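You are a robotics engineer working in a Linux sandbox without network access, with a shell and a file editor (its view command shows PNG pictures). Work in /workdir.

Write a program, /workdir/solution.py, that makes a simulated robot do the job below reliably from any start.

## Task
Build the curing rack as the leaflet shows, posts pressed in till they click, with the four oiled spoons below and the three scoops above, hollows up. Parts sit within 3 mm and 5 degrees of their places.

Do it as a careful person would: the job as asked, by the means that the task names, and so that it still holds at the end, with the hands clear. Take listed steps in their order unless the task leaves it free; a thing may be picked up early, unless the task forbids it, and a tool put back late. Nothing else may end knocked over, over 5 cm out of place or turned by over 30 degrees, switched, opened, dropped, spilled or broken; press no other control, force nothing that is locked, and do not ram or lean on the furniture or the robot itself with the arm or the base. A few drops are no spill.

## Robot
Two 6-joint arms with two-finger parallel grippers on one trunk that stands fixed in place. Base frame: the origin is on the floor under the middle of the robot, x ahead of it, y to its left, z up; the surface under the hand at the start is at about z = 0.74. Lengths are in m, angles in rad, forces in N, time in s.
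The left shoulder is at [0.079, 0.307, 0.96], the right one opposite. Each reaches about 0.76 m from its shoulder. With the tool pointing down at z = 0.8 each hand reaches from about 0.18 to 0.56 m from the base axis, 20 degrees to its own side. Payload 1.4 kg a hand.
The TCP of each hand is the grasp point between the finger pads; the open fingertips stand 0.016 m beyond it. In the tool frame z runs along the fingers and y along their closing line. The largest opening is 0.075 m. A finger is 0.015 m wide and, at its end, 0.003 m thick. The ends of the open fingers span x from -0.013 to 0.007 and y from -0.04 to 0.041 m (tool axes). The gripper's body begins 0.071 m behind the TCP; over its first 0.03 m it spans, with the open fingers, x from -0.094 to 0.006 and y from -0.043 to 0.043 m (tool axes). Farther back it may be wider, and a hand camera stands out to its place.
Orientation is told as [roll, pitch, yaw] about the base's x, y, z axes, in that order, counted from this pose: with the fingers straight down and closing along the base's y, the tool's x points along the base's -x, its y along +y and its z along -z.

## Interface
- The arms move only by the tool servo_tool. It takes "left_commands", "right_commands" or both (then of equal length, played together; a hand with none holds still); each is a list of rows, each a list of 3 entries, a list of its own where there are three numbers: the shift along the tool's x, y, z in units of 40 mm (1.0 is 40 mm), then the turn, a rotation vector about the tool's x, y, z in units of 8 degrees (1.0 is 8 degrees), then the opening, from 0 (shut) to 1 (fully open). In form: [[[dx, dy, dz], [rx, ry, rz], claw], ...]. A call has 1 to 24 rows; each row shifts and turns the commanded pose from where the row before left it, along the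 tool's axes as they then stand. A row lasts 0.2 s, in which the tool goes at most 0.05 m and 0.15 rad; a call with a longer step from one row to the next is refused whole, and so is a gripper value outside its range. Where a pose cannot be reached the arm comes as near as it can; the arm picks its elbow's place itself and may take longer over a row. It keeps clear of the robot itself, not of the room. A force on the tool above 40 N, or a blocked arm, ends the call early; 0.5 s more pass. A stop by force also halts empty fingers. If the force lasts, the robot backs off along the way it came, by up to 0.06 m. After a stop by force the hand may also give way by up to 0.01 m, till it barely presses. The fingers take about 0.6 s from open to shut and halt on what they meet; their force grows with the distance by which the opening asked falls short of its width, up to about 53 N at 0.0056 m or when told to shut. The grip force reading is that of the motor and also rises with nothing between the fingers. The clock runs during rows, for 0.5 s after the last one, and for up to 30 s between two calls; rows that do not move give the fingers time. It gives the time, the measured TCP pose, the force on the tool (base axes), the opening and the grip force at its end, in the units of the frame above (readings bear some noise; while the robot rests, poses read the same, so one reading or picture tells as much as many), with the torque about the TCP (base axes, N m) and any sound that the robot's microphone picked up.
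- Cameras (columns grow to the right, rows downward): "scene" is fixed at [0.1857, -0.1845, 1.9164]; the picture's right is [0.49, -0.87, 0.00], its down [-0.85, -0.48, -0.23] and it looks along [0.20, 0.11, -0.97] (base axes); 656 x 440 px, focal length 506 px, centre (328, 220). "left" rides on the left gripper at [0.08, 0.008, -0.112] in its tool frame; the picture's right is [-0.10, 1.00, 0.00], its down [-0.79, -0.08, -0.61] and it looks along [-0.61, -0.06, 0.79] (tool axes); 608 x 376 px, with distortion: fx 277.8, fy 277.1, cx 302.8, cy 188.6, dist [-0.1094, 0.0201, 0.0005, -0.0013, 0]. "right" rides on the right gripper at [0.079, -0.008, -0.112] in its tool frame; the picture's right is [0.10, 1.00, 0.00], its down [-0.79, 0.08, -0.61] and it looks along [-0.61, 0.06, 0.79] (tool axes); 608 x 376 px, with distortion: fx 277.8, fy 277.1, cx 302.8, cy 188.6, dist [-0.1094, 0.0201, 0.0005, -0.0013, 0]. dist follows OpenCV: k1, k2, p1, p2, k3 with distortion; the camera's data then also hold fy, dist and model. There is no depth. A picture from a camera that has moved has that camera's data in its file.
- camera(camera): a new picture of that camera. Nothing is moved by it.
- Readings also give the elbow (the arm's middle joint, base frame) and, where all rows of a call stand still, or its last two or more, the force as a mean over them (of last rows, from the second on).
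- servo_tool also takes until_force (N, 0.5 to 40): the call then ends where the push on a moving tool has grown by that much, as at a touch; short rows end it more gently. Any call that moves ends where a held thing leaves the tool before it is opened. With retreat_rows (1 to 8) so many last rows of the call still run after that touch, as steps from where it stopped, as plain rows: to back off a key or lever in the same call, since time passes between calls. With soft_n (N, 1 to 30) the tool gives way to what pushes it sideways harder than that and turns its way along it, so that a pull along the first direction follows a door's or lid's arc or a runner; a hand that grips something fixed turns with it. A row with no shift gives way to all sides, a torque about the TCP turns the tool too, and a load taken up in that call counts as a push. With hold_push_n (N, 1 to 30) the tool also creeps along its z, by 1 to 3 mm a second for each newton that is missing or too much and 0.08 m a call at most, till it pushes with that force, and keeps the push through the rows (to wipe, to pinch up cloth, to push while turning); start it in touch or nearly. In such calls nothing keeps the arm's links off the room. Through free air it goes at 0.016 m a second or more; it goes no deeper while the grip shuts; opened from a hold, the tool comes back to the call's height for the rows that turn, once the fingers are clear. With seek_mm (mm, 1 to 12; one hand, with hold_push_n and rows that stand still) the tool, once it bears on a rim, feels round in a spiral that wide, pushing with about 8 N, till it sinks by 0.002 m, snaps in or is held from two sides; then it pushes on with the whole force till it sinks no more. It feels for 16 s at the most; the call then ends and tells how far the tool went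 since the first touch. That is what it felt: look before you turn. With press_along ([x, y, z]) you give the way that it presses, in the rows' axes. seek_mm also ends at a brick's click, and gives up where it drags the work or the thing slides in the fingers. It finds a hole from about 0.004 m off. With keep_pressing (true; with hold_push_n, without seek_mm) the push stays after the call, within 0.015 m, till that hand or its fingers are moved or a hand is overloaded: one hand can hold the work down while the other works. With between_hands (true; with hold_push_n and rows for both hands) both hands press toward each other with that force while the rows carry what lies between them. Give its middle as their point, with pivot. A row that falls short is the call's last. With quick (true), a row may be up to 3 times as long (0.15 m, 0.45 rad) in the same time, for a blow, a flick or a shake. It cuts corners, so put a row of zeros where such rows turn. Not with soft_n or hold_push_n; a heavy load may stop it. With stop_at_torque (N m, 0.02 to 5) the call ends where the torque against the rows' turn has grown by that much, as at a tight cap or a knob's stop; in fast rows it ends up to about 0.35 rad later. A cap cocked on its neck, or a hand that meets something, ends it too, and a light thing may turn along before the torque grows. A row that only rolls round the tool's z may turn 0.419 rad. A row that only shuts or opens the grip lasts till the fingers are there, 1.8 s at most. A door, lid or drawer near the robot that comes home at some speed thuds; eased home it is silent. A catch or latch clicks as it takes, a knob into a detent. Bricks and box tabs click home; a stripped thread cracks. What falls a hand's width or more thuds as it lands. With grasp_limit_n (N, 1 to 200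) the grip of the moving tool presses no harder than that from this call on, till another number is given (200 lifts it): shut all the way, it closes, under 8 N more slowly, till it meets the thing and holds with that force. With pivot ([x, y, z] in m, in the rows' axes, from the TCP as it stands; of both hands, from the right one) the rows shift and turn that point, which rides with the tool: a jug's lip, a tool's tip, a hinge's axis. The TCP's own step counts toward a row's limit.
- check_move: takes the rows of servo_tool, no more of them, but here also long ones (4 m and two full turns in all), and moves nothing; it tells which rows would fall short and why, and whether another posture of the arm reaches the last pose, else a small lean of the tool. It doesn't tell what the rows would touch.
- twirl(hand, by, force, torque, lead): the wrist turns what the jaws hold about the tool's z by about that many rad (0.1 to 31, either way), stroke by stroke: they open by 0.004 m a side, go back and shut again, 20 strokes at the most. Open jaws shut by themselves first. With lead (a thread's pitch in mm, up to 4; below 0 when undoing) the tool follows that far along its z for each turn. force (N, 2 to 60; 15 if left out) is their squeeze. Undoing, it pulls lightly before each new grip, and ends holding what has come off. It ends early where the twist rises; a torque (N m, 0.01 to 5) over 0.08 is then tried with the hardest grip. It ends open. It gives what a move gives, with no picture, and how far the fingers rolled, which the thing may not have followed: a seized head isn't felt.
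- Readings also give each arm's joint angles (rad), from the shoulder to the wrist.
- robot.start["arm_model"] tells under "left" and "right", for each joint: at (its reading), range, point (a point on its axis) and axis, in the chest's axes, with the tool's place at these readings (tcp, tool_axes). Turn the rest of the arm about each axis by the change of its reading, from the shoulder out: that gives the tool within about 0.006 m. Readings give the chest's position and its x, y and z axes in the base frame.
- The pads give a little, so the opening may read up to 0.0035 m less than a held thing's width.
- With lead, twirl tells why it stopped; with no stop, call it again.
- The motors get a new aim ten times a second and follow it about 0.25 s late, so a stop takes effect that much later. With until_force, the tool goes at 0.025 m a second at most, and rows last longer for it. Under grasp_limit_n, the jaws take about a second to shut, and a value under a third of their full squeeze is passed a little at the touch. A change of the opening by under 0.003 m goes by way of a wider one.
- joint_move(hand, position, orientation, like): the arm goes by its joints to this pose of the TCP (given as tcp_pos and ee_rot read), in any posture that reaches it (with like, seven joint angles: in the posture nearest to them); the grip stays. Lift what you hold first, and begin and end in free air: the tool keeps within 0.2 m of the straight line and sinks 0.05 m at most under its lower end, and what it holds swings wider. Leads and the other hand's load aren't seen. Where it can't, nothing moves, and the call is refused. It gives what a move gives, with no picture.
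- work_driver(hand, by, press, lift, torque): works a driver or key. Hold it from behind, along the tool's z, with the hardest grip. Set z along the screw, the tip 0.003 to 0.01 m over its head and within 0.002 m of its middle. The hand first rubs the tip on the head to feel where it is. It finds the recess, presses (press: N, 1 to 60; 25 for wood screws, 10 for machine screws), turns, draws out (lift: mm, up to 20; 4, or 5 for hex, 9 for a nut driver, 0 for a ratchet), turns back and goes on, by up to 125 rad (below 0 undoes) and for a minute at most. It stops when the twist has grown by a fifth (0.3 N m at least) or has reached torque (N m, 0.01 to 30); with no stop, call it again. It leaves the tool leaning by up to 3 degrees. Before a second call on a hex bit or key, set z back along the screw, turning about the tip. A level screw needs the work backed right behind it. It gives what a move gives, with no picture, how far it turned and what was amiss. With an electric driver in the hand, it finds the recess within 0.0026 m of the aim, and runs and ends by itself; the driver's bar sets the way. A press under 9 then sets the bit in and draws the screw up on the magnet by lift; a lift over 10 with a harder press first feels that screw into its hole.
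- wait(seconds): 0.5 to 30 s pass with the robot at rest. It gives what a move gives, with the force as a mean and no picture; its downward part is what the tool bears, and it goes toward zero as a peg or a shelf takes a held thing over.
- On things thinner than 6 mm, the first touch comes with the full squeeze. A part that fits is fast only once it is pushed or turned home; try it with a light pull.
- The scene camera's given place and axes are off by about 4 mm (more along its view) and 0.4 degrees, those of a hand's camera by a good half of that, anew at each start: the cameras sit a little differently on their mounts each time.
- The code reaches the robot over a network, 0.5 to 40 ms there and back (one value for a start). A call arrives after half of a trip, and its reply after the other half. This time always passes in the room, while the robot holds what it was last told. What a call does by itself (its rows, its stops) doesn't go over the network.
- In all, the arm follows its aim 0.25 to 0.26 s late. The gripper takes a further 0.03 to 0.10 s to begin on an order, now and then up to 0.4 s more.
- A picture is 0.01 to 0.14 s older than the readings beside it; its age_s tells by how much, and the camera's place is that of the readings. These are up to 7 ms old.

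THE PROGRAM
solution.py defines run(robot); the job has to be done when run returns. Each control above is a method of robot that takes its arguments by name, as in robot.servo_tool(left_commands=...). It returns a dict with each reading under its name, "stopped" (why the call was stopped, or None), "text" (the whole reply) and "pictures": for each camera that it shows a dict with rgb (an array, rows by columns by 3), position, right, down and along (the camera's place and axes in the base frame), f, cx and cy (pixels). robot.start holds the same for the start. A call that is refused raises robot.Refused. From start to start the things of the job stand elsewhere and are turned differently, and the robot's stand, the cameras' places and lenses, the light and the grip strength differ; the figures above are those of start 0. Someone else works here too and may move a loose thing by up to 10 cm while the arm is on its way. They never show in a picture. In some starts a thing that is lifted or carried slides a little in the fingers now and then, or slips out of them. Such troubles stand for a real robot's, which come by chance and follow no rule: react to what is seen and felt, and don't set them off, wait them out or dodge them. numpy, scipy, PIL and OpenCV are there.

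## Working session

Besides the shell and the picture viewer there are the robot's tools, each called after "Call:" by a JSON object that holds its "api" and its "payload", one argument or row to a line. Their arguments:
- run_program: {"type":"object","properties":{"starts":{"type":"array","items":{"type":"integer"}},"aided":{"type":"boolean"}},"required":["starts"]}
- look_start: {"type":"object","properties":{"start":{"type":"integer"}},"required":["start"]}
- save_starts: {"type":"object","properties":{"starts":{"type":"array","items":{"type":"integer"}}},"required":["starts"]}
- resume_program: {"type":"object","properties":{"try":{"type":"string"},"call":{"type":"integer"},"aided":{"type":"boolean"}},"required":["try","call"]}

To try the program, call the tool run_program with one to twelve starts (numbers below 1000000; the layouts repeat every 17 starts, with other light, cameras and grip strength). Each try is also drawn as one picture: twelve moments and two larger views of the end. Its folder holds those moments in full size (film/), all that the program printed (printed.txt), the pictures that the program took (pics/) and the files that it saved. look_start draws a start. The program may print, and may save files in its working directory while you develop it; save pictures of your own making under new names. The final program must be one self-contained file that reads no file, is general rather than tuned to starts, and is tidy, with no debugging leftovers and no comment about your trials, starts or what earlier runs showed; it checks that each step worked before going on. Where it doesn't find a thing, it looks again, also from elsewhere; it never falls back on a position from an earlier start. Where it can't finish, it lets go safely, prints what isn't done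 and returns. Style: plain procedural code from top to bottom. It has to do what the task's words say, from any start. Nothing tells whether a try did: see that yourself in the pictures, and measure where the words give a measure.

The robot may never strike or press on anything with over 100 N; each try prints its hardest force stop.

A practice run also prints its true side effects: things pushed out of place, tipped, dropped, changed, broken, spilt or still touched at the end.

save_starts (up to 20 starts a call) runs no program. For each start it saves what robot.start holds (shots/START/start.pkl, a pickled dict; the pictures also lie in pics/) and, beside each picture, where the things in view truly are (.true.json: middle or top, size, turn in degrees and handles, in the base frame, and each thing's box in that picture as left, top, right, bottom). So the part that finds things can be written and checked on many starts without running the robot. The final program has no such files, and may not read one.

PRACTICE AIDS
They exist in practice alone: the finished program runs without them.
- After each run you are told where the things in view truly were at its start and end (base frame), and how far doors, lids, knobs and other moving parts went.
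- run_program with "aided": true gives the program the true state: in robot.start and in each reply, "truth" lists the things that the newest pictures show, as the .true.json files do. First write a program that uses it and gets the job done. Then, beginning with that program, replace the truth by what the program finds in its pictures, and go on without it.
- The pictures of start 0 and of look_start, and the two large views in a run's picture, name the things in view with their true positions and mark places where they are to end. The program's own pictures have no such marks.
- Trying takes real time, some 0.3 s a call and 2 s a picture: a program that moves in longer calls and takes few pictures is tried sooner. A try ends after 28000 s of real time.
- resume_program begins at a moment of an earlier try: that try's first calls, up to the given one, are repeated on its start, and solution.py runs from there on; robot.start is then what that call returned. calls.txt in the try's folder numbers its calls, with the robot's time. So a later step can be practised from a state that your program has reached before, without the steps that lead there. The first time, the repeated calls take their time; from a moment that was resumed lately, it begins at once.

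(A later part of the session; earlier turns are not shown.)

```bash
cd /workdir; cat src/55_plan.py
```

```text
# ---------------------------------------------------------------- planning
#
# Arms and what they carry are covered with balls (x, y, z, radius), other things with boxes.

def finger_balls():
    levels = np.array(FINGER)[::-1]
    balls = []
    for z in (14.1, 9, 4, -2, -9, -17, -26, -36, -47, -58):
        front, back, inner, outer = [np.interp(z, levels[:, 0], column) for column in levels[:, 1:].T]
        radius = (outer - inner) / 2
        count = int((back - front - 2 * radius) / max(7, 1.4 * radius)) + 2
        balls += [(x, inner + radius, z, radius) for x in np.linspace(front + radius, back - radius, count)]
    return np.array(balls)


def thing_balls(kind):
    shape = SHAPES[kind]
    cells = np.unique((shape["points"] // 9).astype(int), axis=0, return_index=True)[1]
    return np.c_[shape["points"][cells], np.ones(len(cells))]


FINGER_BALLS = finger_balls()
BODY_BALLS = np.array([(x, y, z, 15) for x in (-82, -57, -31, -6) for y in (-31, -10, 10, 31) for z in (-74, -92)]
                      + [(-44, 0, -115, 35), (-44, 0, -145, 37), (-44, 0, -170, 42), (85, 0, -119, 25),
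                         (60, 0, -128, 16), (35, 0, -132, 16), (10, 0, -132, 16)], float)
FOREARM_BALLS = np.array([(-60, 0, z, 42) for z in (65, 125, 185, 245)], float)
LOAD_BALLS = {kind: thing_balls(kind) for kind in STOCK}
AMPLE = 30.0
REGRIP_COST = 12


def room(state, points, radii, ignore):
    """How far balls keep from things and obstacles, and how far they keep above table and board."""
    flat, radii = points.reshape(-1, 3), np.broadcast_to(radii, points.shape[:-1]).ravel()
    field = state["field"]
    cells = np.clip(((flat - np.r_[MAP_CORNER, 0]) / FIELD_CELL + 0.5).astype(int), 0, np.array(field.shape) - 1)
    gap, floor = field[tuple(cells.T)] - radii, flat[:, 2] - radii
    columns, reach = np.ascontiguousarray(flat.T), radii + AMPLE
    for thing in state["things"]:
        if any(thing is other or thing["parent"] is other for other in ignore):
            continue
        pose, boxes = world_pose(thing), SHAPES[thing["kind"]]["boxes"]
        corners = apply(pose, block(boxes[:, 0].min(0), boxes[:, 1].max(0)))
        near = np.flatnonzero(columns[2] - reach < corners[:, 2].max())
        for axis in (1, 0):
            values = columns[axis, near]
            near = near[(values + reach[near] > corners[:, axis].min()) & (values - reach[near] < corners[:, axis].max())]
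        if thing["kind"] == "board":
            over = depth_in("board", pose, flat[near] * [1, 1, 0] + [0, 0, 9]) < radii[near] + 3
            floor[near] -= BOARD_TOP * over
        elif len(near):
            gap[near] = np.minimum(gap[near], depth_in(thing["kind"], pose, flat[near]) - radii[near])
    return np.minimum(gap, AMPLE).reshape(points.shape[:-1]).min(-1), floor.reshape(points.shape[:-1]).min(-1)


def clearance(state, tool, angles, opening, ignore=(), load=None):
    """The room that an arm has in each of the postures (true angles), with its load if one is given."""
    frames = joint_frames(true_base(tool), angles)
    finger = FINGER_BALLS + [0, opening / 2, 0, 0]
    groups = [(frames[6], np.vstack([finger, finger * [1, -1, 1, 1], BODY_BALLS])), (frames[2], FOREARM_BALLS)]
    if load is not None:
        groups.append((frames[6] @ load["pose"], LOAD_BALLS[load["kind"]]))
    points = np.concatenate([apply(frame, balls[:, :3]) for frame, balls in groups], -2)
    return room(state, points, np.concatenate([balls[:, 3] for _, balls in groups]), (tool,) + tuple(ignore))


def reach_for(tool, poses):
    """True joint angles for tool poses, and their slack; the elbow's counts less as the arm straightens."""
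    angles, slack = joint_angles(true_base(tool), poses)
    readings = angles - tool["errors"][:6]
    inside = np.minimum((readings - JOINT_LOW) * [1, 1, 0.4, 1, 1, 1], JOINT_HIGH - readings).min(-1)
    return angles, np.where(slack < -0.03, slack, inside)


def strain(tool, poses, rise):
    """The cost of standing at tool poses and of rising from there; infinite where out of reach."""
    angles, slack = reach_for(tool, poses)
    slack = np.minimum(slack, reach_for(tool, shift(z=rise) @ poses)[1] + 0.02)
    cost = 60 * np.maximum(0.25 - slack, 0) ** 2 + 4 * (1 + poses[..., 2, 2]) + 0.1 * angles[..., 5] ** 2
    return angles, np.where(slack > 0.05, cost, np.inf)


def rate(state, tool, poses, rise, opening, ignore=(), sunk=0.0):
    """The cost of tool poses with their strain and the room that they leave once the other arm is parked."""
    angles, cost = strain(tool, poses, rise)
    ignore += (state["tools"][OTHER[tool["hand"]]],)
    flat = cost.reshape(-1)
    usable = np.flatnonzero(flat < np.inf)
    for i in range(0, len(usable), 400):
        chunk = usable[i:i + 400]
        gap, floor = clearance(state, tool, angles.reshape(-1, 6)[chunk], opening, ignore)
        flat[chunk] += np.where((gap > 1.2) & (floor > 0.3 - sunk), 0.2 * np.maximum(7 - gap, 0) ** 2, np.inf)
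    return flat.reshape(cost.shape)


def closing_width(kind, pose, nearest):
    """The opening at which the fingers meet a thing, of their length from tool z = nearest on."""
    levels = np.array(FINGER)[::-1]
    x, y, z = apply(inverse(pose), SHAPES[kind]["points"]).T
    front, back, inner = [np.interp(z, levels[:, 0], column) for column in levels[:, 1:4].T]
    between = (x > front) & (x < back) & (z > nearest) & (z < levels[-1, 0])
    return 2 * (abs(y) - inner)[between].max(initial=0)


def grip_table(kind):
    """The ways to hold a kind of thing: tool poses in its axes, with costs, widths and symmetries."""
    tilts, yaws, spins = (-25, -12, 0, 10, 20, 30, 38, 45), (0,), (0, 180)
    if kind == "post":
        tilts, spins = (-10, 0, 10, 20, 30, 40, 50, 65, 80, 95), range(0, 360, 15)
        pinches = [(0, z, None, cost) for z, cost in ((45, 2), (62, 0.5), (76, 0), (88, 0.5))]
    elif kind == "spacer":
        pinches, spins = [(0, 14, 3, 0), (0, 18, 10, 1.5)], range(0, 360, 15)
    elif kind in COMBS:
        pinches = [(x, 9, 2, (x / 35) ** 2) for x in range(-100, 101, 20)]
    else:
        places, middle = {"spoon": ((-72, -56, -40, -25, -12, -1, 5, 11), 5), "scoop": ((-45, -35, -26, -18, -11), -10)}[kind]
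        pinches = [(x, 6, tip, cost + ((x - middle) / 28) ** 2) for x in places for tip, cost in ((-3, 0), (1.3, 1))]
        yaws, spins = (0, 180), (0,)
    grips = []
    for x, z, tip, cost in pinches:
        for yaw, tilt in zip(*grid(yaws, tilts)):
            depth = 10 if tip is None else (z - tip - 5 * abs(np.sin(tilt * DEG))) / np.cos(tilt * DEG)
            pose = aim(x, 0, z, yaw, tilt) @ shift(-1, 0, depth - FINGER[0][0])
            width = closing_width(kind, pose, 3)
            if closing_width(kind, pose, -60) < width + 1.5:
                grips.append((pose, shift(x, 0, z), cost, max(width, 19 * (kind in ("spoon", "scoop")))))
    poses, centres, costs, widths = map(np.array, zip(*grips))
    return dict(poses=poses, centres=centres, costs=costs, widths=widths, spins=turn(2, np.array(spins) * DEG))


GRIPS = {kind: grip_table(kind) for kind in ("post", "spacer", "spoon", "scoop") + COMBS}
SQUARE = [(0, 0, 8, 0), (0, 0, 5, 2)]
SKEWED = {"comb": [(0, r, 8, 5 + (r / 6) ** 2) for r in (-18, -10, 10, 18)],
          "carved": [(0, r, 8, 4 + (r / 18) ** 2) for r in (-45, -30, -15, 15, 30, 45)]
          + [(y, 0, 8 + abs(y) / 3, 6 + (y / 14) ** 2) for y in (-42, -30, -17, 17, 30, 42)]}


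def pick_choices(state, hand, thing, skewed):
    """For each way to hold a thing: the cost of picking it up, and the best approach to it.

    An approach may be skewed (yaw, roll, room beside the fingers, cost): the fingers turn the thing square.
    """
    kind, pose = thing["kind"], world_pose(thing)
    grips, tool = GRIPS[kind], state["tools"][hand]
    family = "comb" if kind in COMBS else "carved" if SHAPES[kind]["material"] == PALE else None
    best, picks = np.full(len(grips["costs"]), np.inf), [None] * len(grips["costs"])
    for yaw, roll, spare, extra in SQUARE + skewed * SKEWED.get(family, []):
        opening = grips["widths"].max() + 2 * spare
        skew = grips["centres"] @ turn(2, yaw * DEG) @ turn(0, roll * DEG) @ inverse(grips["centres"])
        poses = pose @ grips["spins"] @ (skew @ grips["poses"])[:, None]
        poses = shift(z=abs(poses[..., 2, 1]) * opening / 2 * (roll != 0)) @ poses
        costs = rate(state, tool, poses, 60, opening) + (grips["costs"] + extra)[:, None]
        for i in np.flatnonzero(costs.min(1) < best):
            spin = costs[i].argmin()
            best[i] = costs[i, spin]
            picks[i] = dict(hand=hand, thing=thing, grip=inverse(pose) @ poses[i, spin], spin=grips["spins"][spin],
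                            pinch=grips["centres"][i, :3, 3], opening=opening, width=grips["widths"][i],
                            skewed=bool(yaw or roll))
    return best + state["random"].uniform(0, 3 * thing["failures"], len(best)), picks


def put_poses(kind, goal, grips):
    """The tool poses, for each grip and each symmetry, that leave a thing at goal."""
    return goal[..., None, None, :, :] @ GRIPS[kind]["spins"] @ grips[:, None]


def put_costs(state, hand, thing, goal, grips, sunk=0.0):
    """For each grip and symmetry the cost of putting a thing at a goal."""
    kind, tool = thing["kind"], state["tools"][hand]
    poses = put_poses(kind, goal_pose(goal), grips)
    costs = rate(state, tool, poses, goal["entry"] + 15, GRIPS[kind]["widths"].max() + 7, (thing,), sunk)
    if goal.get("press"):
        frames = joint_frames(true_base(tool), reach_for(tool, poses)[0])
        for joint in (3, 4):
            arm = goal_pose(goal)[:3, 3] - frames[joint][..., :3, 3]
            costs = costs + (np.cross(frames[joint][..., :3, JOINT_AXES[joint]], arm)[..., 2] / 50) ** 2
    return costs


def goal_pose(goal):
    return goal["pose"] if goal["parent"] is None else world_pose(goal["parent"]) @ goal["pose"]


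def table_spots(state, thing):
    """Goals on the table at which a thing has room around it."""
    kind = thing["kind"]
    turns = {"spacer": [0], "post": [0], "spoon": range(0, 360, 30), "scoop": range(0, 360, 30)}.get(kind, range(0, 180, 15))
    x, y, yaw = grid(np.arange(230, 560, 25), np.arange(-400, 401, 30), turns)
    poses = shift(x, y) @ turn(2, yaw * DEG)
    points = apply(poses, block(SHAPES[kind]["low"], SHAPES[kind]["high"]))
    cells = np.clip(((points[..., :2] - MAP_CORNER) / FIELD_CELL[0]).astype(int), 0, np.array(state["table"].shape) - 1)
    poses = poses[(state["table"][cells[..., 0], cells[..., 1]] > 15).all(1)]
    for stride in (8, 1):
        balls = LOAD_BALLS[kind][::stride]
        gap, floor = room(state, apply(poses, balls[:, :3]), 14.0, (thing,) + tuple(state["tools"].values()))
        poses = poses[(gap > 0) & (floor > balls[:, 2].min() - 14.5)]
    return [dict(kind=kind, parent=None, pose=pose, entry=0, threaded=False) for pose in poses]


def free_spots(state, thing, goal):
    """Goals at which a thing can be left for a while: a post in a hole, a comb also between the posts."""
    kind, board = thing["kind"], state["board"]
    if kind == "post":
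        spots = [dict(goal, pose=shift(u, v, POST_SEAT), press=False) for u, v in POST_SPOTS]
        return [spot for spot in spots if occupant(state, spot, 15) is None]
    spots = table_spots(state, thing)
    if kind in COMBS and not any(t["parent"] is board for t in things_of(state, "spoon")):
        spots += [dict(goal, pose=shift(u, 0, BOARD_TOP), entry=25, threaded=False) for u in (-50, 0, 50)]
    return spots


def occupant(state, goal, within):
    """The thing of a goal's kind that stands about there, if any."""
    for thing in things_of(state, goal["kind"]):
        if length(world_pose(thing)[:3, 3] - goal_pose(goal)[:3, 3]) < within and not in_hand(thing):
            return thing
    return None


def plan_stopover(state, thing, goal, ways):
    """The best place to put a thing down so that a new grip reaches its goal.

    Ways are (hand, grips, their costs) for the first leg. Gives (cost, way, grip's index, spot).
    """
    kind, grips = thing["kind"], GRIPS[thing["kind"]]
    last = {hand: put_costs(state, hand, thing, goal, grips["poses"]).min(1) + grips["costs"] for hand in SIDE}
    spots = free_spots(state, thing, goal)
    spots = [spots[i] for i in state["random"].permutation(len(spots))[:500]]

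    def shortlist(grip_poses, costs, count):
        chosen = np.argsort(costs)[:count]
        chosen = chosen[costs[chosen] < np.inf]
        return grip_poses[chosen], costs[chosen], chosen

    def rough(hand, grip_poses, costs):
        grip_poses, costs, _ = shortlist(grip_poses, costs, 60 // len(grips["spins"]) + 2)
        poses = put_poses(kind, np.array([goal_pose(spot) for spot in spots]), grip_poses)
        return (strain(state["tools"][hand], poses, 40)[1] + costs[:, None]).min((1, 2), initial=np.inf)

    def fine(hand, spot, grip_poses, costs, sunk):
        grip_poses, costs, chosen = shortlist(grip_poses, costs, 60)
        if not len(chosen):
            return np.inf, None
        costs = costs + put_costs(state, hand, thing, spot, grip_poses, sunk).min(1)
        return costs.min(), chosen[costs.argmin()]

    if not spots:
        return np.inf, None, None, None
    if spots[0]["entry"] == 0:
        tips = apply(grips["poses"], FINGER_BALLS[:3, :3])[..., 2].min(1)
        last = {hand: np.where(tips > 1, costs, np.inf) for hand, costs in last.items()}
        ways = [(hand, poses, np.where((len(poses) == 1) | (apply(poses, FINGER_BALLS[:3, :3])[..., 2].min(1) > 1),
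                                       costs, np.inf)) for hand, poses, costs in ways]
    guess = np.min([rough(*way) for way in ways], 0) + np.min([rough(h, grips["poses"], last[h]) for h in SIDE], 0)
    best = (np.inf, None, None, None)
    for count, i in enumerate(np.argsort(guess)[:40]):
        if guess[i] >= best[0] or count > 10 and best[0] < np.inf:
            break
        onward = min(fine(hand, dict(spots[i], entry=50), grips["poses"], last[hand], 0)[0] for hand in SIDE)
        for way in ways * int(onward < best[0]):
            cost, index = fine(way[0], spots[i], way[1], way[2], 4 * (len(way[1]) == 1))
            if cost + onward < best[0]:
                best = (cost + onward, way, index, spots[i])
    return best


def plan_fetch(state, things, goals):
    """Chooses a thing for the first goal, with an eye on the later ones, and how to pick it up."""
    kind, grips = goals[0]["kind"], GRIPS[goals[0]["kind"]]
    puts = [{hand: put_costs(state, hand, things[0], goal, grips["poses"]).min(1) for hand in SIDE} for goal in goals]
    choices, direct = [], np.zeros((len(goals), len(things)))
    for j, thing in enumerate(things):
        for skewed in (False, True):
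            picks = {hand: pick_choices(state, hand, thing, skewed) for hand in SIDE}
            easiest = min(picks[hand][0].min() for hand in SIDE)
            if easiest < 8:
                break
        choices.append(picks)
        direct[:, j] = [min(min((picks[hand][0] + put[hand]).min() for hand in SIDE), easiest + 25, 1e3) for put in puts]
    rows, columns = linear_sum_assignment(direct)
    for j in sorted(range(len(things)), key=lambda j: (j not in columns[rows == 0], direct[0, j])):
        picks = choices[j]
        cost, hand = min(((picks[hand][0] + puts[0][hand]).min(), hand) for hand in SIDE)
        choice = picks[hand][1][(picks[hand][0] + puts[0][hand]).argmin()]
        if cost > REGRIP_COST + 4 and direct[0, j] < 1e3:
            detour, way, index, _ = plan_stopover(state, things[j], goals[0],
                                                  [(hand, grips["poses"], picks[hand][0]) for hand in SIDE])
            if detour + REGRIP_COST < cost:
                return dict(picks[way[0]][1][index], cost=detour, direct=False)
        if cost < np.inf:
            return dict(choice, cost=cost, direct=True)
    return None


def job_steps(board):
    """The leaflet's steps as lists of goals. Entry is the height over its place at which a part engages."""
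    def goals(kind, poses, entry):
        return [dict(kind=kind, parent=board, pose=pose, entry=entry, press=kind == "post",
                     threaded=kind not in ("spoon", "scoop"))
                for pose in poses]

    post_top, lengthwise = POST_SEAT + POST_LENGTH, turn(2, 90 * DEG)
    spots = sorted(POST_SPOTS, key=lambda spot: spot[0])
    return [goals("post", [shift(u, v, POST_SEAT) for u, v in spots], BOARD_TOP - POST_SEAT),
            goals("spoon bowl comb", [shift(0, 39, 18)], post_top - 18),
            goals("spoon handle comb", [shift(0, -39, 18)], post_top - 18),
            goals("spoon", [shift(u, -17.5, 32) @ lengthwise for u in SPOON_SPOTS[::-1]], 9),
            goals("spacer", [shift(u, v, 40) for u, v in spots], post_top - 40),
            goals("scoop bowl comb", [shift(0, 39, 66)], post_top - 66),
            goals("scoop handle comb", [shift(0, -39, 66)], post_top - 66),
            goals("scoop", [shift(u, 9.5, 80) @ lengthwise for u in SCOOP_SPOTS[::-1]], 9)]
```

```bash
cd /workdir; cat src/60_move.py src/70_watch.py
```

```text
# ---------------------------------------------------------------- moving the arms

STIFFNESS = np.array([360, 360, 360, 10, 10, 10]) * 1000.0
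SWEEP = np.array([500, 500, 400, 280, 200, 120])
STILL = [[0.0, 0.0, 0.0], [0.0, 0.0, 0.0]]
SAFE_GAP = 14.0
PARK = {hand: aim(260, 340 * side, 280, 10 * side, 10) for hand, side in SIDE.items()}


def call(state, hand, rows, **options):
    """Sends rows to one arm and takes the readings. Tells whether they ran to their end."""
    tool = state["tools"][hand]
    for i in range(0, len(rows), 24):
        reply = state["robot"].servo_tool(**{hand + "_commands": rows[i:i + 24]}, **options)
        take_readings(state, reply)
        listen(state, reply)
        barred = "out of reach" in reply["text"]
        if reply["stopped"] or barred:
            tool.update(command=read_pose(reply, hand), aim=tool["angles"])
            tool["barred"] += [tool["pose"][:3, 3]] * barred
            return False
    return True


def drive(state, hand, postures, pace, free=True, **options):
    """Moves an arm through postures, at most pace mm a row. Tells whether nothing stopped it.

    In free air the move is reckoned from where the arm stands, which makes up for its lag;
    in touch with something, from where it was last sent.
    """
    tool = state["tools"][hand]
    path = [tool["angles"] if free else tool["aim"]]
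    for posture in postures:
        angles = readings_for(tool, posture)
        path += list(np.linspace(path[-1], angles, int(abs(angles - path[-1]).max() / 0.02) + 2)[1:])
    path = np.array(path)
    poses = joint_frames(tool["base"], path)[-1]
    turns = Rotation.from_matrix((inverse(poses[:-1]) @ poses[1:])[:, :3, :3]).magnitude()
    effort = np.maximum(length(np.diff(poses[:, :3, 3], axis=0)) / pace, turns / min(0.135, pace / 200))
    effort = np.r_[0, np.cumsum(effort + 1e-9)]
    speeds = np.ones(int(effort[-1]) + 3)
    speeds[[1, -2, 0, -1]] = 0.7, 0.7, 0.3, 0.3
    marks = np.r_[0, np.cumsum(speeds)] / speeds.sum() * effort[-1]
    poses = joint_frames(tool["base"], np.stack([np.interp(marks, effort, joint) for joint in path.T], -1))[-1]
    poses[:, :3, :3] = poses[:, :3, :3] @ (poses[0, :3, :3].T @ tool["command"][:3, :3])
    steps = [twist_of(step) for step in inverse(poses[:-1]) @ poses[1:]]
    rows = [[list(s[:3] / 40), list(s[3:] / (8 * DEG)), tool["claw"]] for s in steps]
    tool.update(command=poses[-1], aim=path[-1])
    return call(state, hand, rows + [STILL + [tool["claw"]]], **options)


def set_claw(state, hand, opening, **options):
    tool = state["tools"][hand]
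    tool["claw"] = float(np.clip(opening / 75, 0, 1))
    return call(state, hand, [STILL + [tool["claw"]]] * 2, **options)


def straight(tool, start, end):
    """The postures along a straight line between two tool poses, as far as it is within reach."""
    twist = twist_of(inverse(start) @ end)
    count = int(max(length(twist[:3]) / 7, length(twist[3:]) / 0.04)) + 1
    angles, slack = reach_for(tool, np.array([start @ motion(twist * k / count) for k in range(count + 1)]))
    within = np.logical_and.accumulate(slack >= min(slack[0] - 0.002, 0.02))
    return angles[within]


def working_point(tool):
    """The point in the tool's axes whose place matters most: the foot of its load, if it has one."""
    return tool["held"]["pose"][:3, 3] if tool["held"] else np.zeros(3)


def comb_swing(tool, pose, change):
    """How far a small change of a tool pose swings the ends of a comb in the hand about the vertical."""
    return 122 * abs(pose[2, :3] @ change[3:]) * (tool["held"] is not None and tool["held"]["kind"] in COMBS)


def slide(state, hand, pose, pace=15.0, free=True, **options):
    """Moves the tool along a straight line. Tells whether nothing stopped it."""
    tool = state["tools"][hand]
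    start = joint_frames(true_base(tool), true_angles(tool) + (not free) * (tool["aim"] - tool["angles"]))[-1]
    postures = straight(tool, start, pose)
    return drive(state, hand, postures[min(1, len(postures) - 1):], pace, free, **options)


def nudge(state, hand, offset, pace=5.0, **options):
    """Shifts the tool from where it stands without turning it."""
    return slide(state, hand, shift(*offset) @ state["tools"][hand]["pose"], pace, **options)


def miss(tool, pose):
    """How far the working point is from where it would be at a tool pose."""
    return (apply(tool["pose"], working_point(tool)[None]) - apply(pose, working_point(tool)[None]))[0]


def aligned(tool, pose, within, lean):
    """Whether the working point, and both ends of a comb, are as near to their places as asked."""
    change = twist_of(inverse(pose) @ tool["pose"])
    off = max(length(miss(tool, pose) * [1, 1, 0.6]), comb_swing(tool, pose, change))
    return off < within and length(change[3:]) < (lean + 0.5) * DEG


def settle(state, hand, pose, within, lean=0.8):
    """Corrects the tool's place in small moves till it is aligned with a pose."""
    tool = state["tools"][hand]
    for _ in range(4):
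        if aligned(tool, pose, within, lean):
            break
        slide(state, hand, pose, 5, lean=lean)


def swing(start, end):
    return np.linspace(start, end, int(abs(end - start) @ SWEEP / 22) + 2)


def margins(state, tool, postures):
    """The least room that the arm and its load have in each posture."""
    opening = tool["opening"] if tool["held"] else 75 * tool["claw"]
    return np.minimum(*clearance(state, tool, postures, opening, load=tool["held"]))


def ways_out(state, tool, pose):
    """Paths from a tool pose to open space: straight up, then lifting the shoulder."""
    column = straight(tool, pose, shift(z=180) @ pose)
    rooms = margins(state, tool, column)
    fine = np.logical_and.accumulate(rooms >= min(rooms[0] - 3, 6))
    ways = []
    for top in sorted({min(i, fine.sum() - 1) for i in (0, 4, 9, 16, 26)}):
        for lift in (0, 0.15, 0.35, 0.6):
            arc = swing(column[top], column[top] - [0, lift, 0, 0, 0, 0])[1:]
            gaps = margins(state, tool, arc)
            if gaps[-1] >= SAFE_GAP and gaps.min() >= min(rooms[top] - 0.5, SAFE_GAP):
                ways.append(np.vstack([column[:top + 1], arc]))
    return ways


def plan_route(state, tool, pose):
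    """Postures that take the arm and its load to a tool pose with room to spare, or None."""
    def span(*postures):
        return length(np.diff(np.vstack(postures), axis=0) * SWEEP).sum()

    def clear(start, end):
        return margins(state, tool, swing(start, end)).min() >= SAFE_GAP

    outs, ins = ways_out(state, tool, tool["pose"]), [way[::-1] for way in ways_out(state, tool, pose)]
    pairs = sorted(((out, back) for out in outs for back in ins), key=lambda pair: span(*pair))
    for out, back in pairs[:12] + pairs[12::max(1, len(pairs) // 40)]:
        if clear(out[-1], back[0]):
            return np.vstack([out, back])
    for _ in range(150 * bool(pairs)):
        out, back = pairs[state["random"].integers(len(pairs))]
        via = (out[-1] + back[0]) / 2 + state["random"].normal(0, 0.35, 6) - [0, 0.3, 0, 0, 0, 0]
        if reach_for(tool, joint_frames(true_base(tool), via)[-1])[1] > 0.1 and clear(out[-1], via) and clear(via, back[0]):
            return np.vstack([out, via, back])
    return None


def travel(state, hand, pose, opening=None):
    """Takes an arm to a tool pose, after parking the other one. Tells whether it got there."""
    tool = state["tools"][hand]
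    if pose is not PARK[hand] and length(state["tools"][OTHER[hand]]["pose"][:3, 3] - PARK[OTHER[hand]][:3, 3]) > 40:
        travel(state, OTHER[hand], PARK[OTHER[hand]])
    if opening is not None:
        tool["claw"] = min(opening / 75, 1)
    route = plan_route(state, tool, pose)
    if route is None:
        return False
    tight = np.flatnonzero(margins(state, tool, route) >= SAFE_GAP)[-1]
    reply = drive(state, hand, route[1:tight + 1], 28.0 if tool["held"] else 40.0)
    if not reply["stopped"]:
        reply = drive(state, hand, route[tight:], 15.0)
    tool["aim"] = tool["pose"]
    return not reply["stopped"] and length(tool["pose"][:3, 3] - pose[:3, 3]) < 12


def photograph(state, hand):
    reply = state["robot"].camera(camera=hand)
    listen(state, reply)
    return new_view(state, hand, reply["pictures"][hand])


# ---------------------------------------------------------------- keeping track

DRIFT_SIGMA = np.array([0.1, 0.1, 0.05, 0.03 * DEG, 0.03 * DEG, 0.05 * DEG])
NUDGE_SIGMA = np.array([5, 5, 0.05, 0.02 * DEG, 0.02 * DEG, 4 * DEG])
TUMBLE_SIGMA = np.array([4, 4, 3, 6 * DEG, 6 * DEG, 5 * DEG])
GRIP_SIGMA = np.array([0.7, 0.3, 0.8, 0.7 * DEG, 1 * DEG, 1 * DEG])
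SLIP_SIGMA = np.array([5, 0.3, 5, 1.5 * DEG, 9 * DEG, 1.5 * DEG])
SURVEY = {
    "left": [(440, 40, 190, 60, -20), (440, 40, 230, -30, 15), (480, 160, 230, -120, -20),
             (400, 460, 230, -30, 0), (240, 460, 230, -30, -20), (360, 460, 280, 30, 15),
             (440, 400, 280, 60, 15), (400, 340, 280, 120, -20)],
    "right": [(360, 40, 230, -60, -20), (480, -260, 190, 90, -20), (400, -260, 280, 120, -20),
              (280, -380, 280, 30, 15), (280, -320, 230, 0, -10), (480, -320, 280, 0, 15),
              (400, -380, 280, -60, 15), (400, -380, 280, -120, -20)]}
OUTLOOKS = aim(*grid(np.arange(200, 561, 45), np.arange(-560, 561, 70), (130, 190, 250),
                     np.arange(-120, 121, 30), (-20, 0, 20)))


def middle_of(thing):
    shape = SHAPES[thing["kind"]]
    return apply(world_pose(thing), (shape["low"] + shape["high"])[None] / 2)[0]


def allow_for_a_move(state, thing, size=1.0):
    """Loosens a thing in the ways in which it can have moved."""
    if in_hand(thing):
        loosen(state, thing, size * SLIP_SIGMA, thing["parent"]["pose"])
    else:
        flat = thing["parent"] is None and thing["kind"] not in ("spoon", "scoop") and thing["pose"][2, 2] > 0.999
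        loosen(state, thing, size * (NUDGE_SIGMA if flat else TUMBLE_SIGMA), shift(*middle_of(thing)))


def forget(state, thing):
    state["lost"].append(middle_of(thing) * [1, 1, 0])
    remove_thing(state, thing)


def reconsider(state, thing, view):
    """Decides whether a thing has stayed, has moved a little or is gone."""
    stayed, covariance = measure(state, thing, view), state["covariance"].copy()
    allow_for_a_move(state, thing)
    moved = None if thing.get("fast") else measure(state, thing, view)
    supports = [fit["support"] if fit else 0 for fit in (stayed, moved)]
    if supports[1] > max(0.55, supports[0] + 0.13) and moved["shown"] > 60:
        accept(state, moved)
        ground(state, thing)
    else:
        state["covariance"] = covariance
        if supports[0] > 0.45:
            accept(state, stayed)
    like, unlike = presence(state, thing, view)
    if thing is state["board"]:
        if stayed and stayed["shown"] > 200 and max(supports) < 0.4:
            thing["adrift"] = True
    elif unlike > max(15, like) and max(supports) < 0.55 and not in_hand(thing) and not thing.get("fast"):
        forget(state, thing)


def look(state, hand, focus=()):
    """Takes a picture and brings the estimate in line with it.

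    A thing that fits badly, or is in focus, is also tried as having moved.
    """
    tool, view = state["tools"][hand], photograph(state, hand)
    camera = world_pose(tool["camera"])
    shown = []
    for thing, pose in stage(state, view):
        if thing["slot"] is not None and thing["kind"] != "leaflet":
            points = apply(inverse(camera) @ pose, SHAPES[thing["kind"]]["points"])
            size = (in_picture(view, project(view, points), 3) / length(points) * (length(points) < 520)).sum()
            if size > 0.05:
                shown.append((-size, len(shown), thing))
    for finger in tool["fingers"] * (tool["opening"] > 55):
        fit = measure(state, finger, view)
        if fit and fit["support"] > 0.45:
            accept(state, fit)
    doubtful = []
    for _, _, thing in sorted(shown):
        loosen(state, thing, DRIFT_SIGMA * (0.3 if thing.get("fast") else 1))
        if is_among(thing, focus):
            doubtful.append(thing)
            continue
        fit = measure(state, thing, view)
        if fit and fit["support"] > 0.6 and fit["surprise"] < 20:
            accept(state, fit)
        elif fit and fit["shown"] > 60:
            doubtful.append(thing)
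    for thing in sorted(doubtful, key=lambda t: t["parent"] is not None):
        if is_among(thing, state["things"]) and not (thing["parent"] or {}).get("adrift"):
            reconsider(state, thing, view)
    return view


def look_at(state, point, count, distance=260.0, focus=()):
    """Pictures of a point from several sides, by whichever hand sees it best."""
    options = []
    for hand, tool in state["tools"].items():
        eyes = OUTLOOKS @ tool["mount"]
        x, y, z = apply(inverse(eyes), point[None])[:, 0].T
        x, y, sight = x / np.maximum(z, 1), y / np.maximum(z, 1), point - eyes[:, :3, 3]
        costs = (x / 0.5) ** 2 + ((y + 0.25) / 0.2) ** 2 + ((length(sight) - distance) / 70) ** 2
        costs += 8 * (1 + unit(sight)[:, 2]) + 2 * (length(tool["pose"][:3, 3] - PARK[hand][:3, 3]) < 40)
        costs += 0.5 * strain(tool, OUTLOOKS, 0)[1] + length(OUTLOOKS[:, :3, 3] - tool["pose"][:3, 3]) / 300
        costs += state["random"].uniform(0, 1, len(costs))
        best = np.argsort(costs)[:200]
        best = best[costs[best] < np.inf]
        best = best[margins(state, tool, reach_for(tool, OUTLOOKS[best])[0]) >= SAFE_GAP] if len(best) else best
        options += [[costs[i], hand, OUTLOOKS[i], unit(sight[i])] for i in best]
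    views = []
    for _ in range(min(count + 3, len(options))):
        _, hand, pose, sight = min(options, key=lambda option: option[0])
        for option in options:
            option[0] += 8 * np.exp(-(length(option[3] - sight) / 0.4) ** 2) + 2 * (option[1] != hand)
        if travel(state, hand, pose, None if state["tools"][hand]["held"] else 75):
            views.append(look(state, hand, focus))
        if len(views) == count:
            break
    return views


def survey(state):
    """Pictures of the whole table, taken from high above it."""
    views = []
    for hand, places in SURVEY.items():
        tool = state["tools"][hand]
        for pose in [aim(*place) for place in places]:
            if "field" in state:
                if travel(state, hand, pose, None if tool["held"] else 75):
                    views.append(look(state, hand))
            else:
                drive(state, hand, [reach_for(tool, pose)[0]], 45)
                views.append(photograph(state, hand))
        if "field" not in state:
            drive(state, hand, [reach_for(tool, PARK[hand])[0]], 45)
    return views


def identify(state, views):
    """Finds a board that was moved, and the missing things, in some views."""
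    if state["board"].get("adrift") and find_board(state, views, 2):
        state["board"]["adrift"] = False
    for tumbled in (False, True):
        if missing(state) and views:
            find_parts(state, views, tumbled)
    take_readings(state, state["reply"])


def look_for(state, kind):
    """Looks for lost things where they were last, and all over the table if one of a kind stays missing."""
    views = []
    spots = state["lost"] + [middle_of(state["board"])] * bool(state["board"].get("adrift"))
    for i, spot in enumerate(spots):
        if all(length(spot - earlier) > 80 for earlier in spots[:i]):
            views += look_at(state, spot, 3, 330)
    state["lost"] = []
    identify(state, views)
    if state["board"].get("adrift") or kind in missing(state):
        identify(state, views + survey(state))
```

```bash
cd /workdir; cat src/80_handle.py src/90_run.py dev/hook.py
```

```text
# ---------------------------------------------------------------- handling parts

HOVER = 4.0


def squared(kind, pose, pinch):
    """The pose in the tool that a thing takes as the fingers shut on it at pinch (in its own axes)."""
    if kind in ("post", "spacer"):
        pose = pose @ turn(2, np.arctan2(-pose[1, 0], pose[1, 1]))
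    across = pose[:3, 1] * np.sign(pose[1, 1])
    axis = np.cross(across, [0, 1, 0])
    point = apply(pose, pinch[None])[0]
    turned = motion(np.r_[0, 0, 0, unit(axis) * np.arcsin(min(length(axis), 1))])
    return shift(point[0], 0, point[2]) @ turned @ shift(*-point) @ pose


def holds(state, hand):
    """Whether the hand still has its load; if not, the load counts as lost."""
    tool = state["tools"][hand]
    if tool["held"] and tool["opening"] < 4:
        forget(state, tool["held"])
        tool["held"] = None
    return tool["held"] is not None


def rise(state, hand, least):
    """Goes straight up out of a contact by at least so much, and on till the hand and its load are clear."""
    tool = state["tools"][hand]
    start = tool["pose"]
    column = straight(tool, start, shift(z=130) @ start)
    heights = joint_frames(true_base(tool), column)[-1][:, 2, 3] - start[2, 3]
    clear = (heights >= least) & (margins(state, tool, column) > 9)
    height = heights[clear.argmax()] if clear.any() else min(heights[-1], least + 60)
    slide(state, hand, shift(z=3) @ start, 8, False)
    slide(state, hand, shift(z=height) @ start, 12, False)


def pick(state, choice):
    """Picks a thing up. Tells whether the hand holds it."""
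    hand, thing = choice["hand"], choice["thing"]
    tool, kind, planned = state["tools"][hand], thing["kind"], world_pose(thing)
    carved = kind in ("spoon", "scoop")

    def grasp(height):
        return shift(z=height) @ world_pose(thing) @ choice["grip"]

    def still_there():
        look(state, hand, [thing])
        change = twist_of(inverse(planned @ choice["grip"]) @ grasp(0))
        return is_among(thing, state["things"]) and length(change / np.repeat([6, 12 * DEG], 3)) < 1

    top = apply(planned, SHAPES[kind]["corners"])[:, 2].max()
    height = min(top + 30 - grasp(0)[2, 3], 60)
    if not travel(state, hand, grasp(height), choice["opening"]) or not still_there():
        return False
    slide(state, hand, grasp(height - 5))
    reply = slide(state, hand, grasp(0), until_force=24)
    if not reply["stopped"] and still_there() and length(miss(tool, grasp(0))) < 6:
        settle(state, hand, grasp(0), 1.3, 1.5)
        set_claw(state, hand, 0)
        if tool["opening"] > 4 and abs(tool["opening"] - choice["width"]) < 6:
            pose = squared(kind, inverse(tool["pose"]) @ world_pose(thing), choice["pinch"])
            set_pose(state, thing, tool["pose"] @ pose, tool, GRIP_SIGMA, tool["pose"])
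            if carved or choice["skewed"]:
                loosen(state, thing, np.array([0.5, 0.5, 1.5, 6 * DEG, 2 * DEG, 2 * DEG]) if carved else GRIP_SIGMA)
            tool["held"], thing["fast"] = thing, False
        else:
            set_claw(state, hand, choice["opening"])
            allow_for_a_move(state, thing)
    rise(state, hand, 30 if tool["held"] else height)
    if holds(state, hand):
        look(state, hand, [thing])
    return holds(state, hand)


def carry_pose(tool, goal, height):
    """The tool pose that has the load so high over a goal."""
    return shift(z=height) @ goal_pose(goal) @ inverse(tool["held"]["pose"])


def height_over(thing, goal):
    """How high a thing is over a goal; for a comb, at its higher end."""
    ends = np.array([[-122, 0, 0], [122, 0, 0]]) * (thing["kind"] in COMBS)
    return apply(world_pose(thing), ends)[:, 2].max() - goal_pose(goal)[2, 3]


def line_up(state, hand, goal):
    """Looks and corrects till the load hangs just over the place where it engages. Tells whether it does."""
    tool = state["tools"][hand]
    within = {"post": 0.7, "spacer": 1.3}.get(goal["kind"], 1.0) if goal["parent"] else 3.0
    for attempt in range(4):
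        if not holds(state, hand):
            return False
        look(state, hand, [tool["held"], state["board"]])
        pose = carry_pose(tool, goal, goal["entry"] + HOVER)
        if state["board"].get("adrift") or reach_for(tool, pose)[1] < 0.02 or length(miss(tool, pose)[:2]) > 25:
            return False
        if attempt and aligned(tool, pose, 1.3 * within, 0.8):
            break
        settle(state, hand, pose, within)
    return holds(state, hand)


def feel(state, hand, goal):
    """How high the load is over a goal while it may be bearing on something, which bends the arm."""
    tool = state["tools"][hand]
    unsettle(state, tool, size=4)
    look(state, hand, [tool["held"], state["board"]])
    return height_over(tool["held"], goal)


def engage(state, hand, goal):
    """Gets a post into its hole, or a comb or spacer onto the posts. Tells whether it is in."""
    tool = state["tools"][hand]
    thing, entry = tool["held"], goal["entry"]
    depth, enough = {"post": (8, 2.5), "spacer": (11, 5)}.get(goal["kind"], (14, 6))
    for attempt in range(8):
        offset = state["random"].normal(0, 1.2 * (attempt > 1), 2)
        aimed = dict(goal, pose=shift(*offset) @ goal["pose"])
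        if not line_up(state, hand, aimed):
            return False
        snaps = state["snaps"]
        slide(state, hand, carry_pose(tool, aimed, entry - depth), 4, lean=2.0)
        if not holds(state, hand):
            return False
        if state["snaps"] > snaps or feel(state, hand, goal) < entry - enough:
            unsettle(state, tool)
            return True
        if thing["kind"] == "post":
            allow_for_a_move(state, thing, 0.3)
            touch(state, thing, world_pose(thing)[:3, 3], BOARD_TOP)
            look(state, hand)
        unsettle(state, tool)
        slide(state, hand, carry_pose(tool, aimed, entry + 12), 8, False)
        allow_for_a_move(state, thing, 0.15)
    return False


def press(state, hand, goal):
    """Pushes the post in the hand home with growing force, keeping it upright. Tells whether it clicked."""
    tool, snaps = state["tools"][hand], state["snaps"]
    for forces in ((7, 11, 15, 19, 23), (14, 21, 27, 33)):
        angles = reach_for(tool, carry_pose(tool, goal, POST_TRAVEL - 1))[0]
        give = levers(joint_frames(true_base(tool), angles), goal_pose(goal)[:3, 3])[:, 2] / STIFFNESS
        for force in forces:
            reply = drive(state, hand, [angles - force * give], 10, False)
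            if state["snaps"] > snaps or reply["stopped"]:
                break
        if not holds(state, hand):
            break
        drive(state, hand, [reach_for(tool, carry_pose(tool, goal, 0))[0]], 10, False)
        if state["snaps"] > snaps or feel(state, hand, goal) > goal["entry"] - 2.5:
            break
    tool["aim"] = tool["pose"]
    return state["snaps"] > snaps


def put(state, hand, goal):
    """Sets the thing in the hand down at a goal and lets go. Tells whether it did."""
    tool, snaps = state["tools"][hand], state["snaps"]
    thing, entry = tool["held"], goal["entry"]
    is_post = thing["kind"] == "post" and goal["threaded"]
    if not travel(state, hand, carry_pose(tool, goal, entry + 14)) or not holds(state, hand):
        return False
    if not (engage if goal["threaded"] else line_up)(state, hand, goal):
        return False
    if goal["threaded"]:
        slide(state, hand, carry_pose(tool, goal, POST_TRAVEL * is_post), 8, False, **({} if is_post else dict(until_force=24)))
    else:
        slide(state, hand, carry_pose(tool, goal, 0), 4, lean=1.5)
    if holds(state, hand) and goal.get("press") and state["snaps"] == snaps:
        press(state, hand, goal)
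    if not holds(state, hand):
        return False
    clicked = is_post and state["snaps"] > snaps
    if not clicked:
        height = feel(state, hand, goal)
        if height > (entry - 2.5 if is_post else 5 if goal["threaded"] else 9):
            unsettle(state, tool)
            rise(state, hand, 20)
            return False
    pose = shift(z=POST_TRAVEL * (is_post and not clicked)) @ goal_pose(goal)
    if not goal["threaded"]:
        pose[:2, 3] = world_pose(thing)[:2, 3]
    unsettle(state, tool)
    set_claw(state, hand, tool["opening"] + 10)
    tool["held"], thing["fast"] = None, clicked
    set_pose(state, thing, pose, goal["parent"], np.repeat([0.3, 0.5 * DEG] if clicked else [1.2, 2 * DEG], 3))
    if goal["parent"]:
        loosen(state, state["board"], NUDGE_SIGMA / 4)
    rise(state, hand, 35)
    look(state, hand, [thing, state["board"]])
    return True


def deliver(state, hand, goal):
    """Takes the thing in the hand to its goal, or to a stopover if this grip won't do."""
    tool = state["tools"][hand]
    thing, reluctance = tool["held"], 0
    for _ in range(6):
        if state["board"].get("adrift"):
            look_for(state, None)
        if not holds(state, hand):
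            return
        grip, place = inverse(thing["pose"])[None], goal
        costs = put_costs(state, hand, thing, goal, grip, 4)[0]
        if costs.min() + reluctance > REGRIP_COST + 8:
            cost, _, _, spot = plan_stopover(state, thing, goal, [(hand, grip, np.zeros(1))])
            if cost + REGRIP_COST < costs.min() + reluctance:
                place, costs = spot, put_costs(state, hand, thing, spot, grip, 4)[0]
        if costs.min() == np.inf:
            break
        costs += state["random"].uniform(0, min(reluctance, 4), len(costs))
        if put(state, hand, dict(place, pose=place["pose"] @ GRIPS[thing["kind"]]["spins"][costs.argmin()])):
            return
        reluctance += 12
    set_aside(state, hand)


def set_aside(state, hand):
    """Puts the load down on any free spot of the table."""
    tool = state["tools"][hand]
    for _ in range(3):
        if not holds(state, hand):
            return
        thing = tool["held"]
        spots = table_spots(state, thing)
        spots = [spots[i] for i in state["random"].permutation(len(spots))[:60]]
        costs = [put_costs(state, hand, thing, spot, inverse(thing["pose"])[None], 4)[0] for spot in spots]
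        if spots and np.min(costs) < np.inf:
            i, spin = np.unravel_index(np.argmin(costs), np.shape(costs))
            put(state, hand, dict(spots[i], pose=spots[i]["pose"] @ GRIPS[thing["kind"]]["spins"][spin]))
    if holds(state, hand):
        slide(state, hand, shift(z=-lowest_point(thing["kind"], world_pose(thing))[2]) @ tool["pose"], until_force=18)
        set_claw(state, hand, tool["opening"] + 15)
        forget(state, thing)
        tool["held"] = None
        rise(state, hand, 60)


# ---------------------------------------------------------------- the job

def misplacement(thing, goal):
    """How far a thing is from sitting at a goal: the distance of its middle, and the angle in degrees."""
    shape, offsets = SHAPES[goal["kind"]], inverse(goal_pose(goal) @ GRIPS[goal["kind"]]["spins"]) @ world_pose(thing)
    angles = Rotation.from_matrix(offsets[:, :3, :3]).magnitude()
    offset, middle = offsets[angles.argmin()], (shape["low"] + shape["high"]) / 2
    angle = np.arccos(min(offset[2, 2], 1)) if goal["kind"] in ("post", "spacer") else angles.min()
    return length(apply(offset, middle[None])[0] - middle), angle / DEG


def is_done(state, goal):
    """Whether a part sits at a goal. Parts on the posts cannot be off by a little, so they get more leeway."""
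    thing = occupant(state, goal, 15)
    if thing is None or goal["kind"] == "post":
        return bool(thing and thing["fast"])
    distance, angle = misplacement(thing, goal)
    limits = np.array([4.5, 9] if goal["threaded"] else [2.1, 4.2]) * (1 + 0.15 * thing["failures"])
    return distance < limits[0] and angle < limits[1]


def do_step(state, goals):
    """Puts the parts of one step of the leaflet in place and checks them. Tells whether they all sit well."""
    kind = goals[0]["kind"]
    for _ in range(3 * len(goals) + 6):
        if state["lost"] or state["board"].get("adrift") or kind in missing(state):
            look_for(state, kind)
        if all(is_done(state, goal) for goal in goals):
            parts = [occupant(state, goal, 15) for goal in goals]
            look_at(state, np.mean([middle_of(part) for part in parts], 0), 1 if goals[0]["threaded"] else 2, focus=parts)
        waiting = [goal for goal in goals if not is_done(state, goal)]
        if not waiting:
            for part in parts:
                part["fast"] = goals[0]["threaded"]
            return True
        waiting.sort(key=lambda goal: kind == "post" or occupant(state, goal, 15) is None)
        settled = [occupant(state, goal, 15) for goal in goals if is_done(state, goal)]
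        things = [thing for thing in things_of(state, kind) if not is_among(thing, settled)]
        if occupant(state, waiting[0], 15):
            things = [occupant(state, waiting[0], 15)]
            things[0]["failures"] += 1
        choice = plan_fetch(state, things, waiting) if things else None
        if choice is None:
            for thing in things[:2]:
                look_at(state, middle_of(thing), 2, 200, [thing])
        elif pick(state, choice):
            deliver(state, choice["hand"], waiting[0])
        else:
            choice["thing"]["failures"] += 1
    return False


def run(robot):
    state = new_state(robot)
    steps = job_steps(state["board"])
    for hand, tool in state["tools"].items():
        drive(state, hand, [reach_for(tool, PARK[hand])[0]], 45)
    views = survey(state)
    if not take_stock(state, views):
        views = survey(state)
        if not take_stock(state, views):
            print("Nothing is done: the board was not found.")
            return
    if missing(state):
        find_parts(state, views, True)
    map_obstacles(state, views)
    take_readings(state, state["reply"])
    for goals in steps:
        if not do_step(state, goals):
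            break
    for hand in SIDE:
        travel(state, hand, PARK[hand])
    undone = [goal["kind"] for goals in steps for goal in goals if not is_done(state, goal)]
    print("Not in place: " + ", ".join(undone) + "." if undone else "The rack is built.")


# ---- development only
import pickle as _pk, time as _tm, sys as _sys, os as _os, traceback as _tb
np.set_printoptions(precision=1, suppress=True, linewidth=200)
_N = dict(calls=0, looks=0, f=None, t=0)
def _say(*a): print(f"[{_N['calls']} {_N['t']:.0f}s]", *a, file=_N['f'], flush=True)
class _Rec:
    def __init__(s, r):
        s.r = r; s.start = r.start; s.Refused = r.Refused; s.f = open('log.pkl', 'wb'); s.put('start', {}, r.start)
    def put(s, name, kw, rep):
        rep = dict(rep); rep.pop('text', None) if name == 'camera' else None
        rep['pictures'] = {c: dict(p, rgb=cv2.imencode('.png', p['rgb'], [cv2.IMWRITE_PNG_COMPRESSION, 1])[1]) for c, p in rep.get('pictures', {}).items()}
        _pk.dump((name, kw, rep), s.f); s.f.flush()
    def __getattr__(s, name):
        def f(**kw):
            rep = getattr(s.r, name)(**kw); s.put(name, kw, rep); _N['calls'] += 1; _N['t'] = rep.get('time', _N['t'])
            if rep.get('stopped'): _say('   STOPPED', rep['stopped'])
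            if rep.get('heard'): _say('   HEARD', rep['heard'])
            for l in rep.get('text', '').split('\n'):
                if 'short' in l.lower(): _say('   TEXT', l[:200])
            return rep
        return f
def _dump(state, fn, *more):
    _pk.dump((dict(state, robot=None, reply={k: v for k, v in state['reply'].items() if k != 'pictures'}, **({} if fn.startswith('ck') else dict(field=None, table=None, heights=None))),) + more, open(fn, 'wb'))
def _tw(P): t = twist_of(P); return np.r_[t[:3], t[3:] / DEG]
def _wrap(name):
    def deco(g):
        f = globals()[name]; globals()[name] = lambda *a, **k: g(f, *a, **k)
    return deco
@_wrap('look')
def _(f, state, hand, focus=()):
    before = [(t, t['pose']) for t in focus]; tp = state['tools'][hand]['pose']; _N['looks'] += 1
    _dump(state, f"lk/{_N['calls'] + 1}.pkl", hand, list(focus))
    v = f(state, hand, focus)
    _say('  look', hand, 'tool', _tw(inverse(tp) @ state['tools'][hand]['pose']), *[f"{t['kind']} {_tw(inverse(p) @ t['pose'])}" for t, p in before])
    im = cv2.resize(v['rgb'].clip(0, 255).astype('u1')[:, :, ::-1], None, fx=1.5, fy=1.5, interpolation=cv2.INTER_CUBIC)
    sc = stage(state, v); cam = world_pose(state['tools'][hand]['camera'])
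    for i in range(len(sc)):
        e = outline(sc, i, v, cam, 120)
        if e is not None:
            pl, w = edge_peaks(v, e, 3)
            for p, k in zip(e['pixels'], (w * np.exp(-.5 * (pl / .8) ** 2)).max(1)):
                cv2.circle(im, tuple(int(x) for x in np.round(((p + .5) * 1.5 - .5) * 8)), 6, (255, 80, 0) if k > .4 else (0, 0, 255), -1, cv2.LINE_AA, 3)
    cv2.imwrite(f"lk/{_N['calls']}.jpg", im)
    return v
@_wrap('forget')
def _(f, state, thing): _say('  FORGET', thing['kind'], world_pose(thing)[:3, 3]); return f(state, thing)
@_wrap('slide')
def _(f, state, hand, pose, *a, **k):
    r = f(state, hand, pose, *a, **k); T = state['tools'][hand]
    _say('    slide', pose[:3, 3], 'err', T['pose'][:3, 3] - pose[:3, 3], _tw(inverse(pose) @ T['pose'])[3:], 'F', np.array(state['reply'][hand + '_wrist_force'])); return r
@_wrap('travel')
def _(f, state, hand, pose, *a):
    r = f(state, hand, pose, *a); _say('  travel', hand, pose[:3, 3], r, 'err', state['tools'][hand]['pose'][:3, 3] - pose[:3, 3]); return r
@_wrap('set_claw')
def _(f, state, hand, opening, **k):
    r = f(state, hand, opening, **k); _say('    claw', round(opening, 1), '->', round(state['tools'][hand]['opening'], 1)); return r
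@_wrap('plan_fetch')
def _(f, state, things, goals):
    _dump(state, f"ck{_N['calls']}.pkl"); r = f(state, things, goals)
    if r is None: _say('PLAN NONE', goals[0]['kind'])
    else:
        P = world_pose(r['thing']) @ r['grip']
        _say('PLAN', goals[0]['kind'], goals[0]['pose'][:3, 3], r['hand'], 'at', P[:3, 3], f"tilt {np.arccos(-P[2, 2]) / DEG:.0f} pinch {r['pinch']} w {r['width']:.1f} cost {r['cost']:.1f}", 'direct' * r['direct'], 'skewed' * r['skewed'])
    return r
@_wrap('press')
def _(f, state, hand, goal):
    d = globals()['drive']; T = state['tools'][hand]; p0 = goal_pose(goal)
    def dd(*a, **k):
        r = d(*a, **k); _say('    press', _tw(inverse(p0) @ world_pose(T['held'])), 'F', np.array(state['reply'][hand + '_wrist_force'])); return r
    globals()['drive'] = dd
    try: return f(state, hand, goal)
    finally: globals()['drive'] = d
@_wrap('feel')
def _(f, state, hand, goal):
    r = f(state, hand, goal); _say(f'   feel {r:.1f} of {goal["entry"]}', _tw(inverse(goal_pose(goal)) @ world_pose(state['tools'][hand]['held']))); return r
@_wrap('put')
def _(f, state, hand, goal):
    t = state['tools'][hand]['held']; r = f(state, hand, goal)
    _say(' put', r, goal['kind'], 'board' if goal['parent'] else 'table', goal['pose'][:3, 3], 'off', np.array(misplacement(t, goal)), 'fast' * t['fast']); return r
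@_wrap('do_step')
def _(f, state, goals):
    r = f(state, goals); _say('STEP', goals[0]['kind'], r, *[np.array(misplacement(occupant(state, g, 15), g)) for g in goals if occupant(state, g, 15)]); return r
@_wrap('identify')
def _(f, state, views):
    m = missing(state); f(state, views); _say('IDENTIFY', len(views), m, '->', missing(state))
@_wrap('map_obstacles')
def _(f, state, views):
    f(state, views); _say('SURVEY missing', missing(state))
for _n in ('pick', 'engage', 'line_up', 'set_aside'):
    @_wrap(_n)
    def _(f, *a, _n=_n):
        r = f(*a); _say(' ' + _n, r); return r
_run = run
def run(robot):
    cv2.setNumThreads(1); _os.makedirs('lk', exist_ok=True); _N['f'] = open('trace.txt', 'w')
    try: _run(_Rec(robot))
    except Exception: _say(_tb.format_exc()); print(_tb.format_exc()[-600:])
    print('cpu', round(_tm.process_time()), 'calls', _N['calls'], 'looks', _N['looks'])
```

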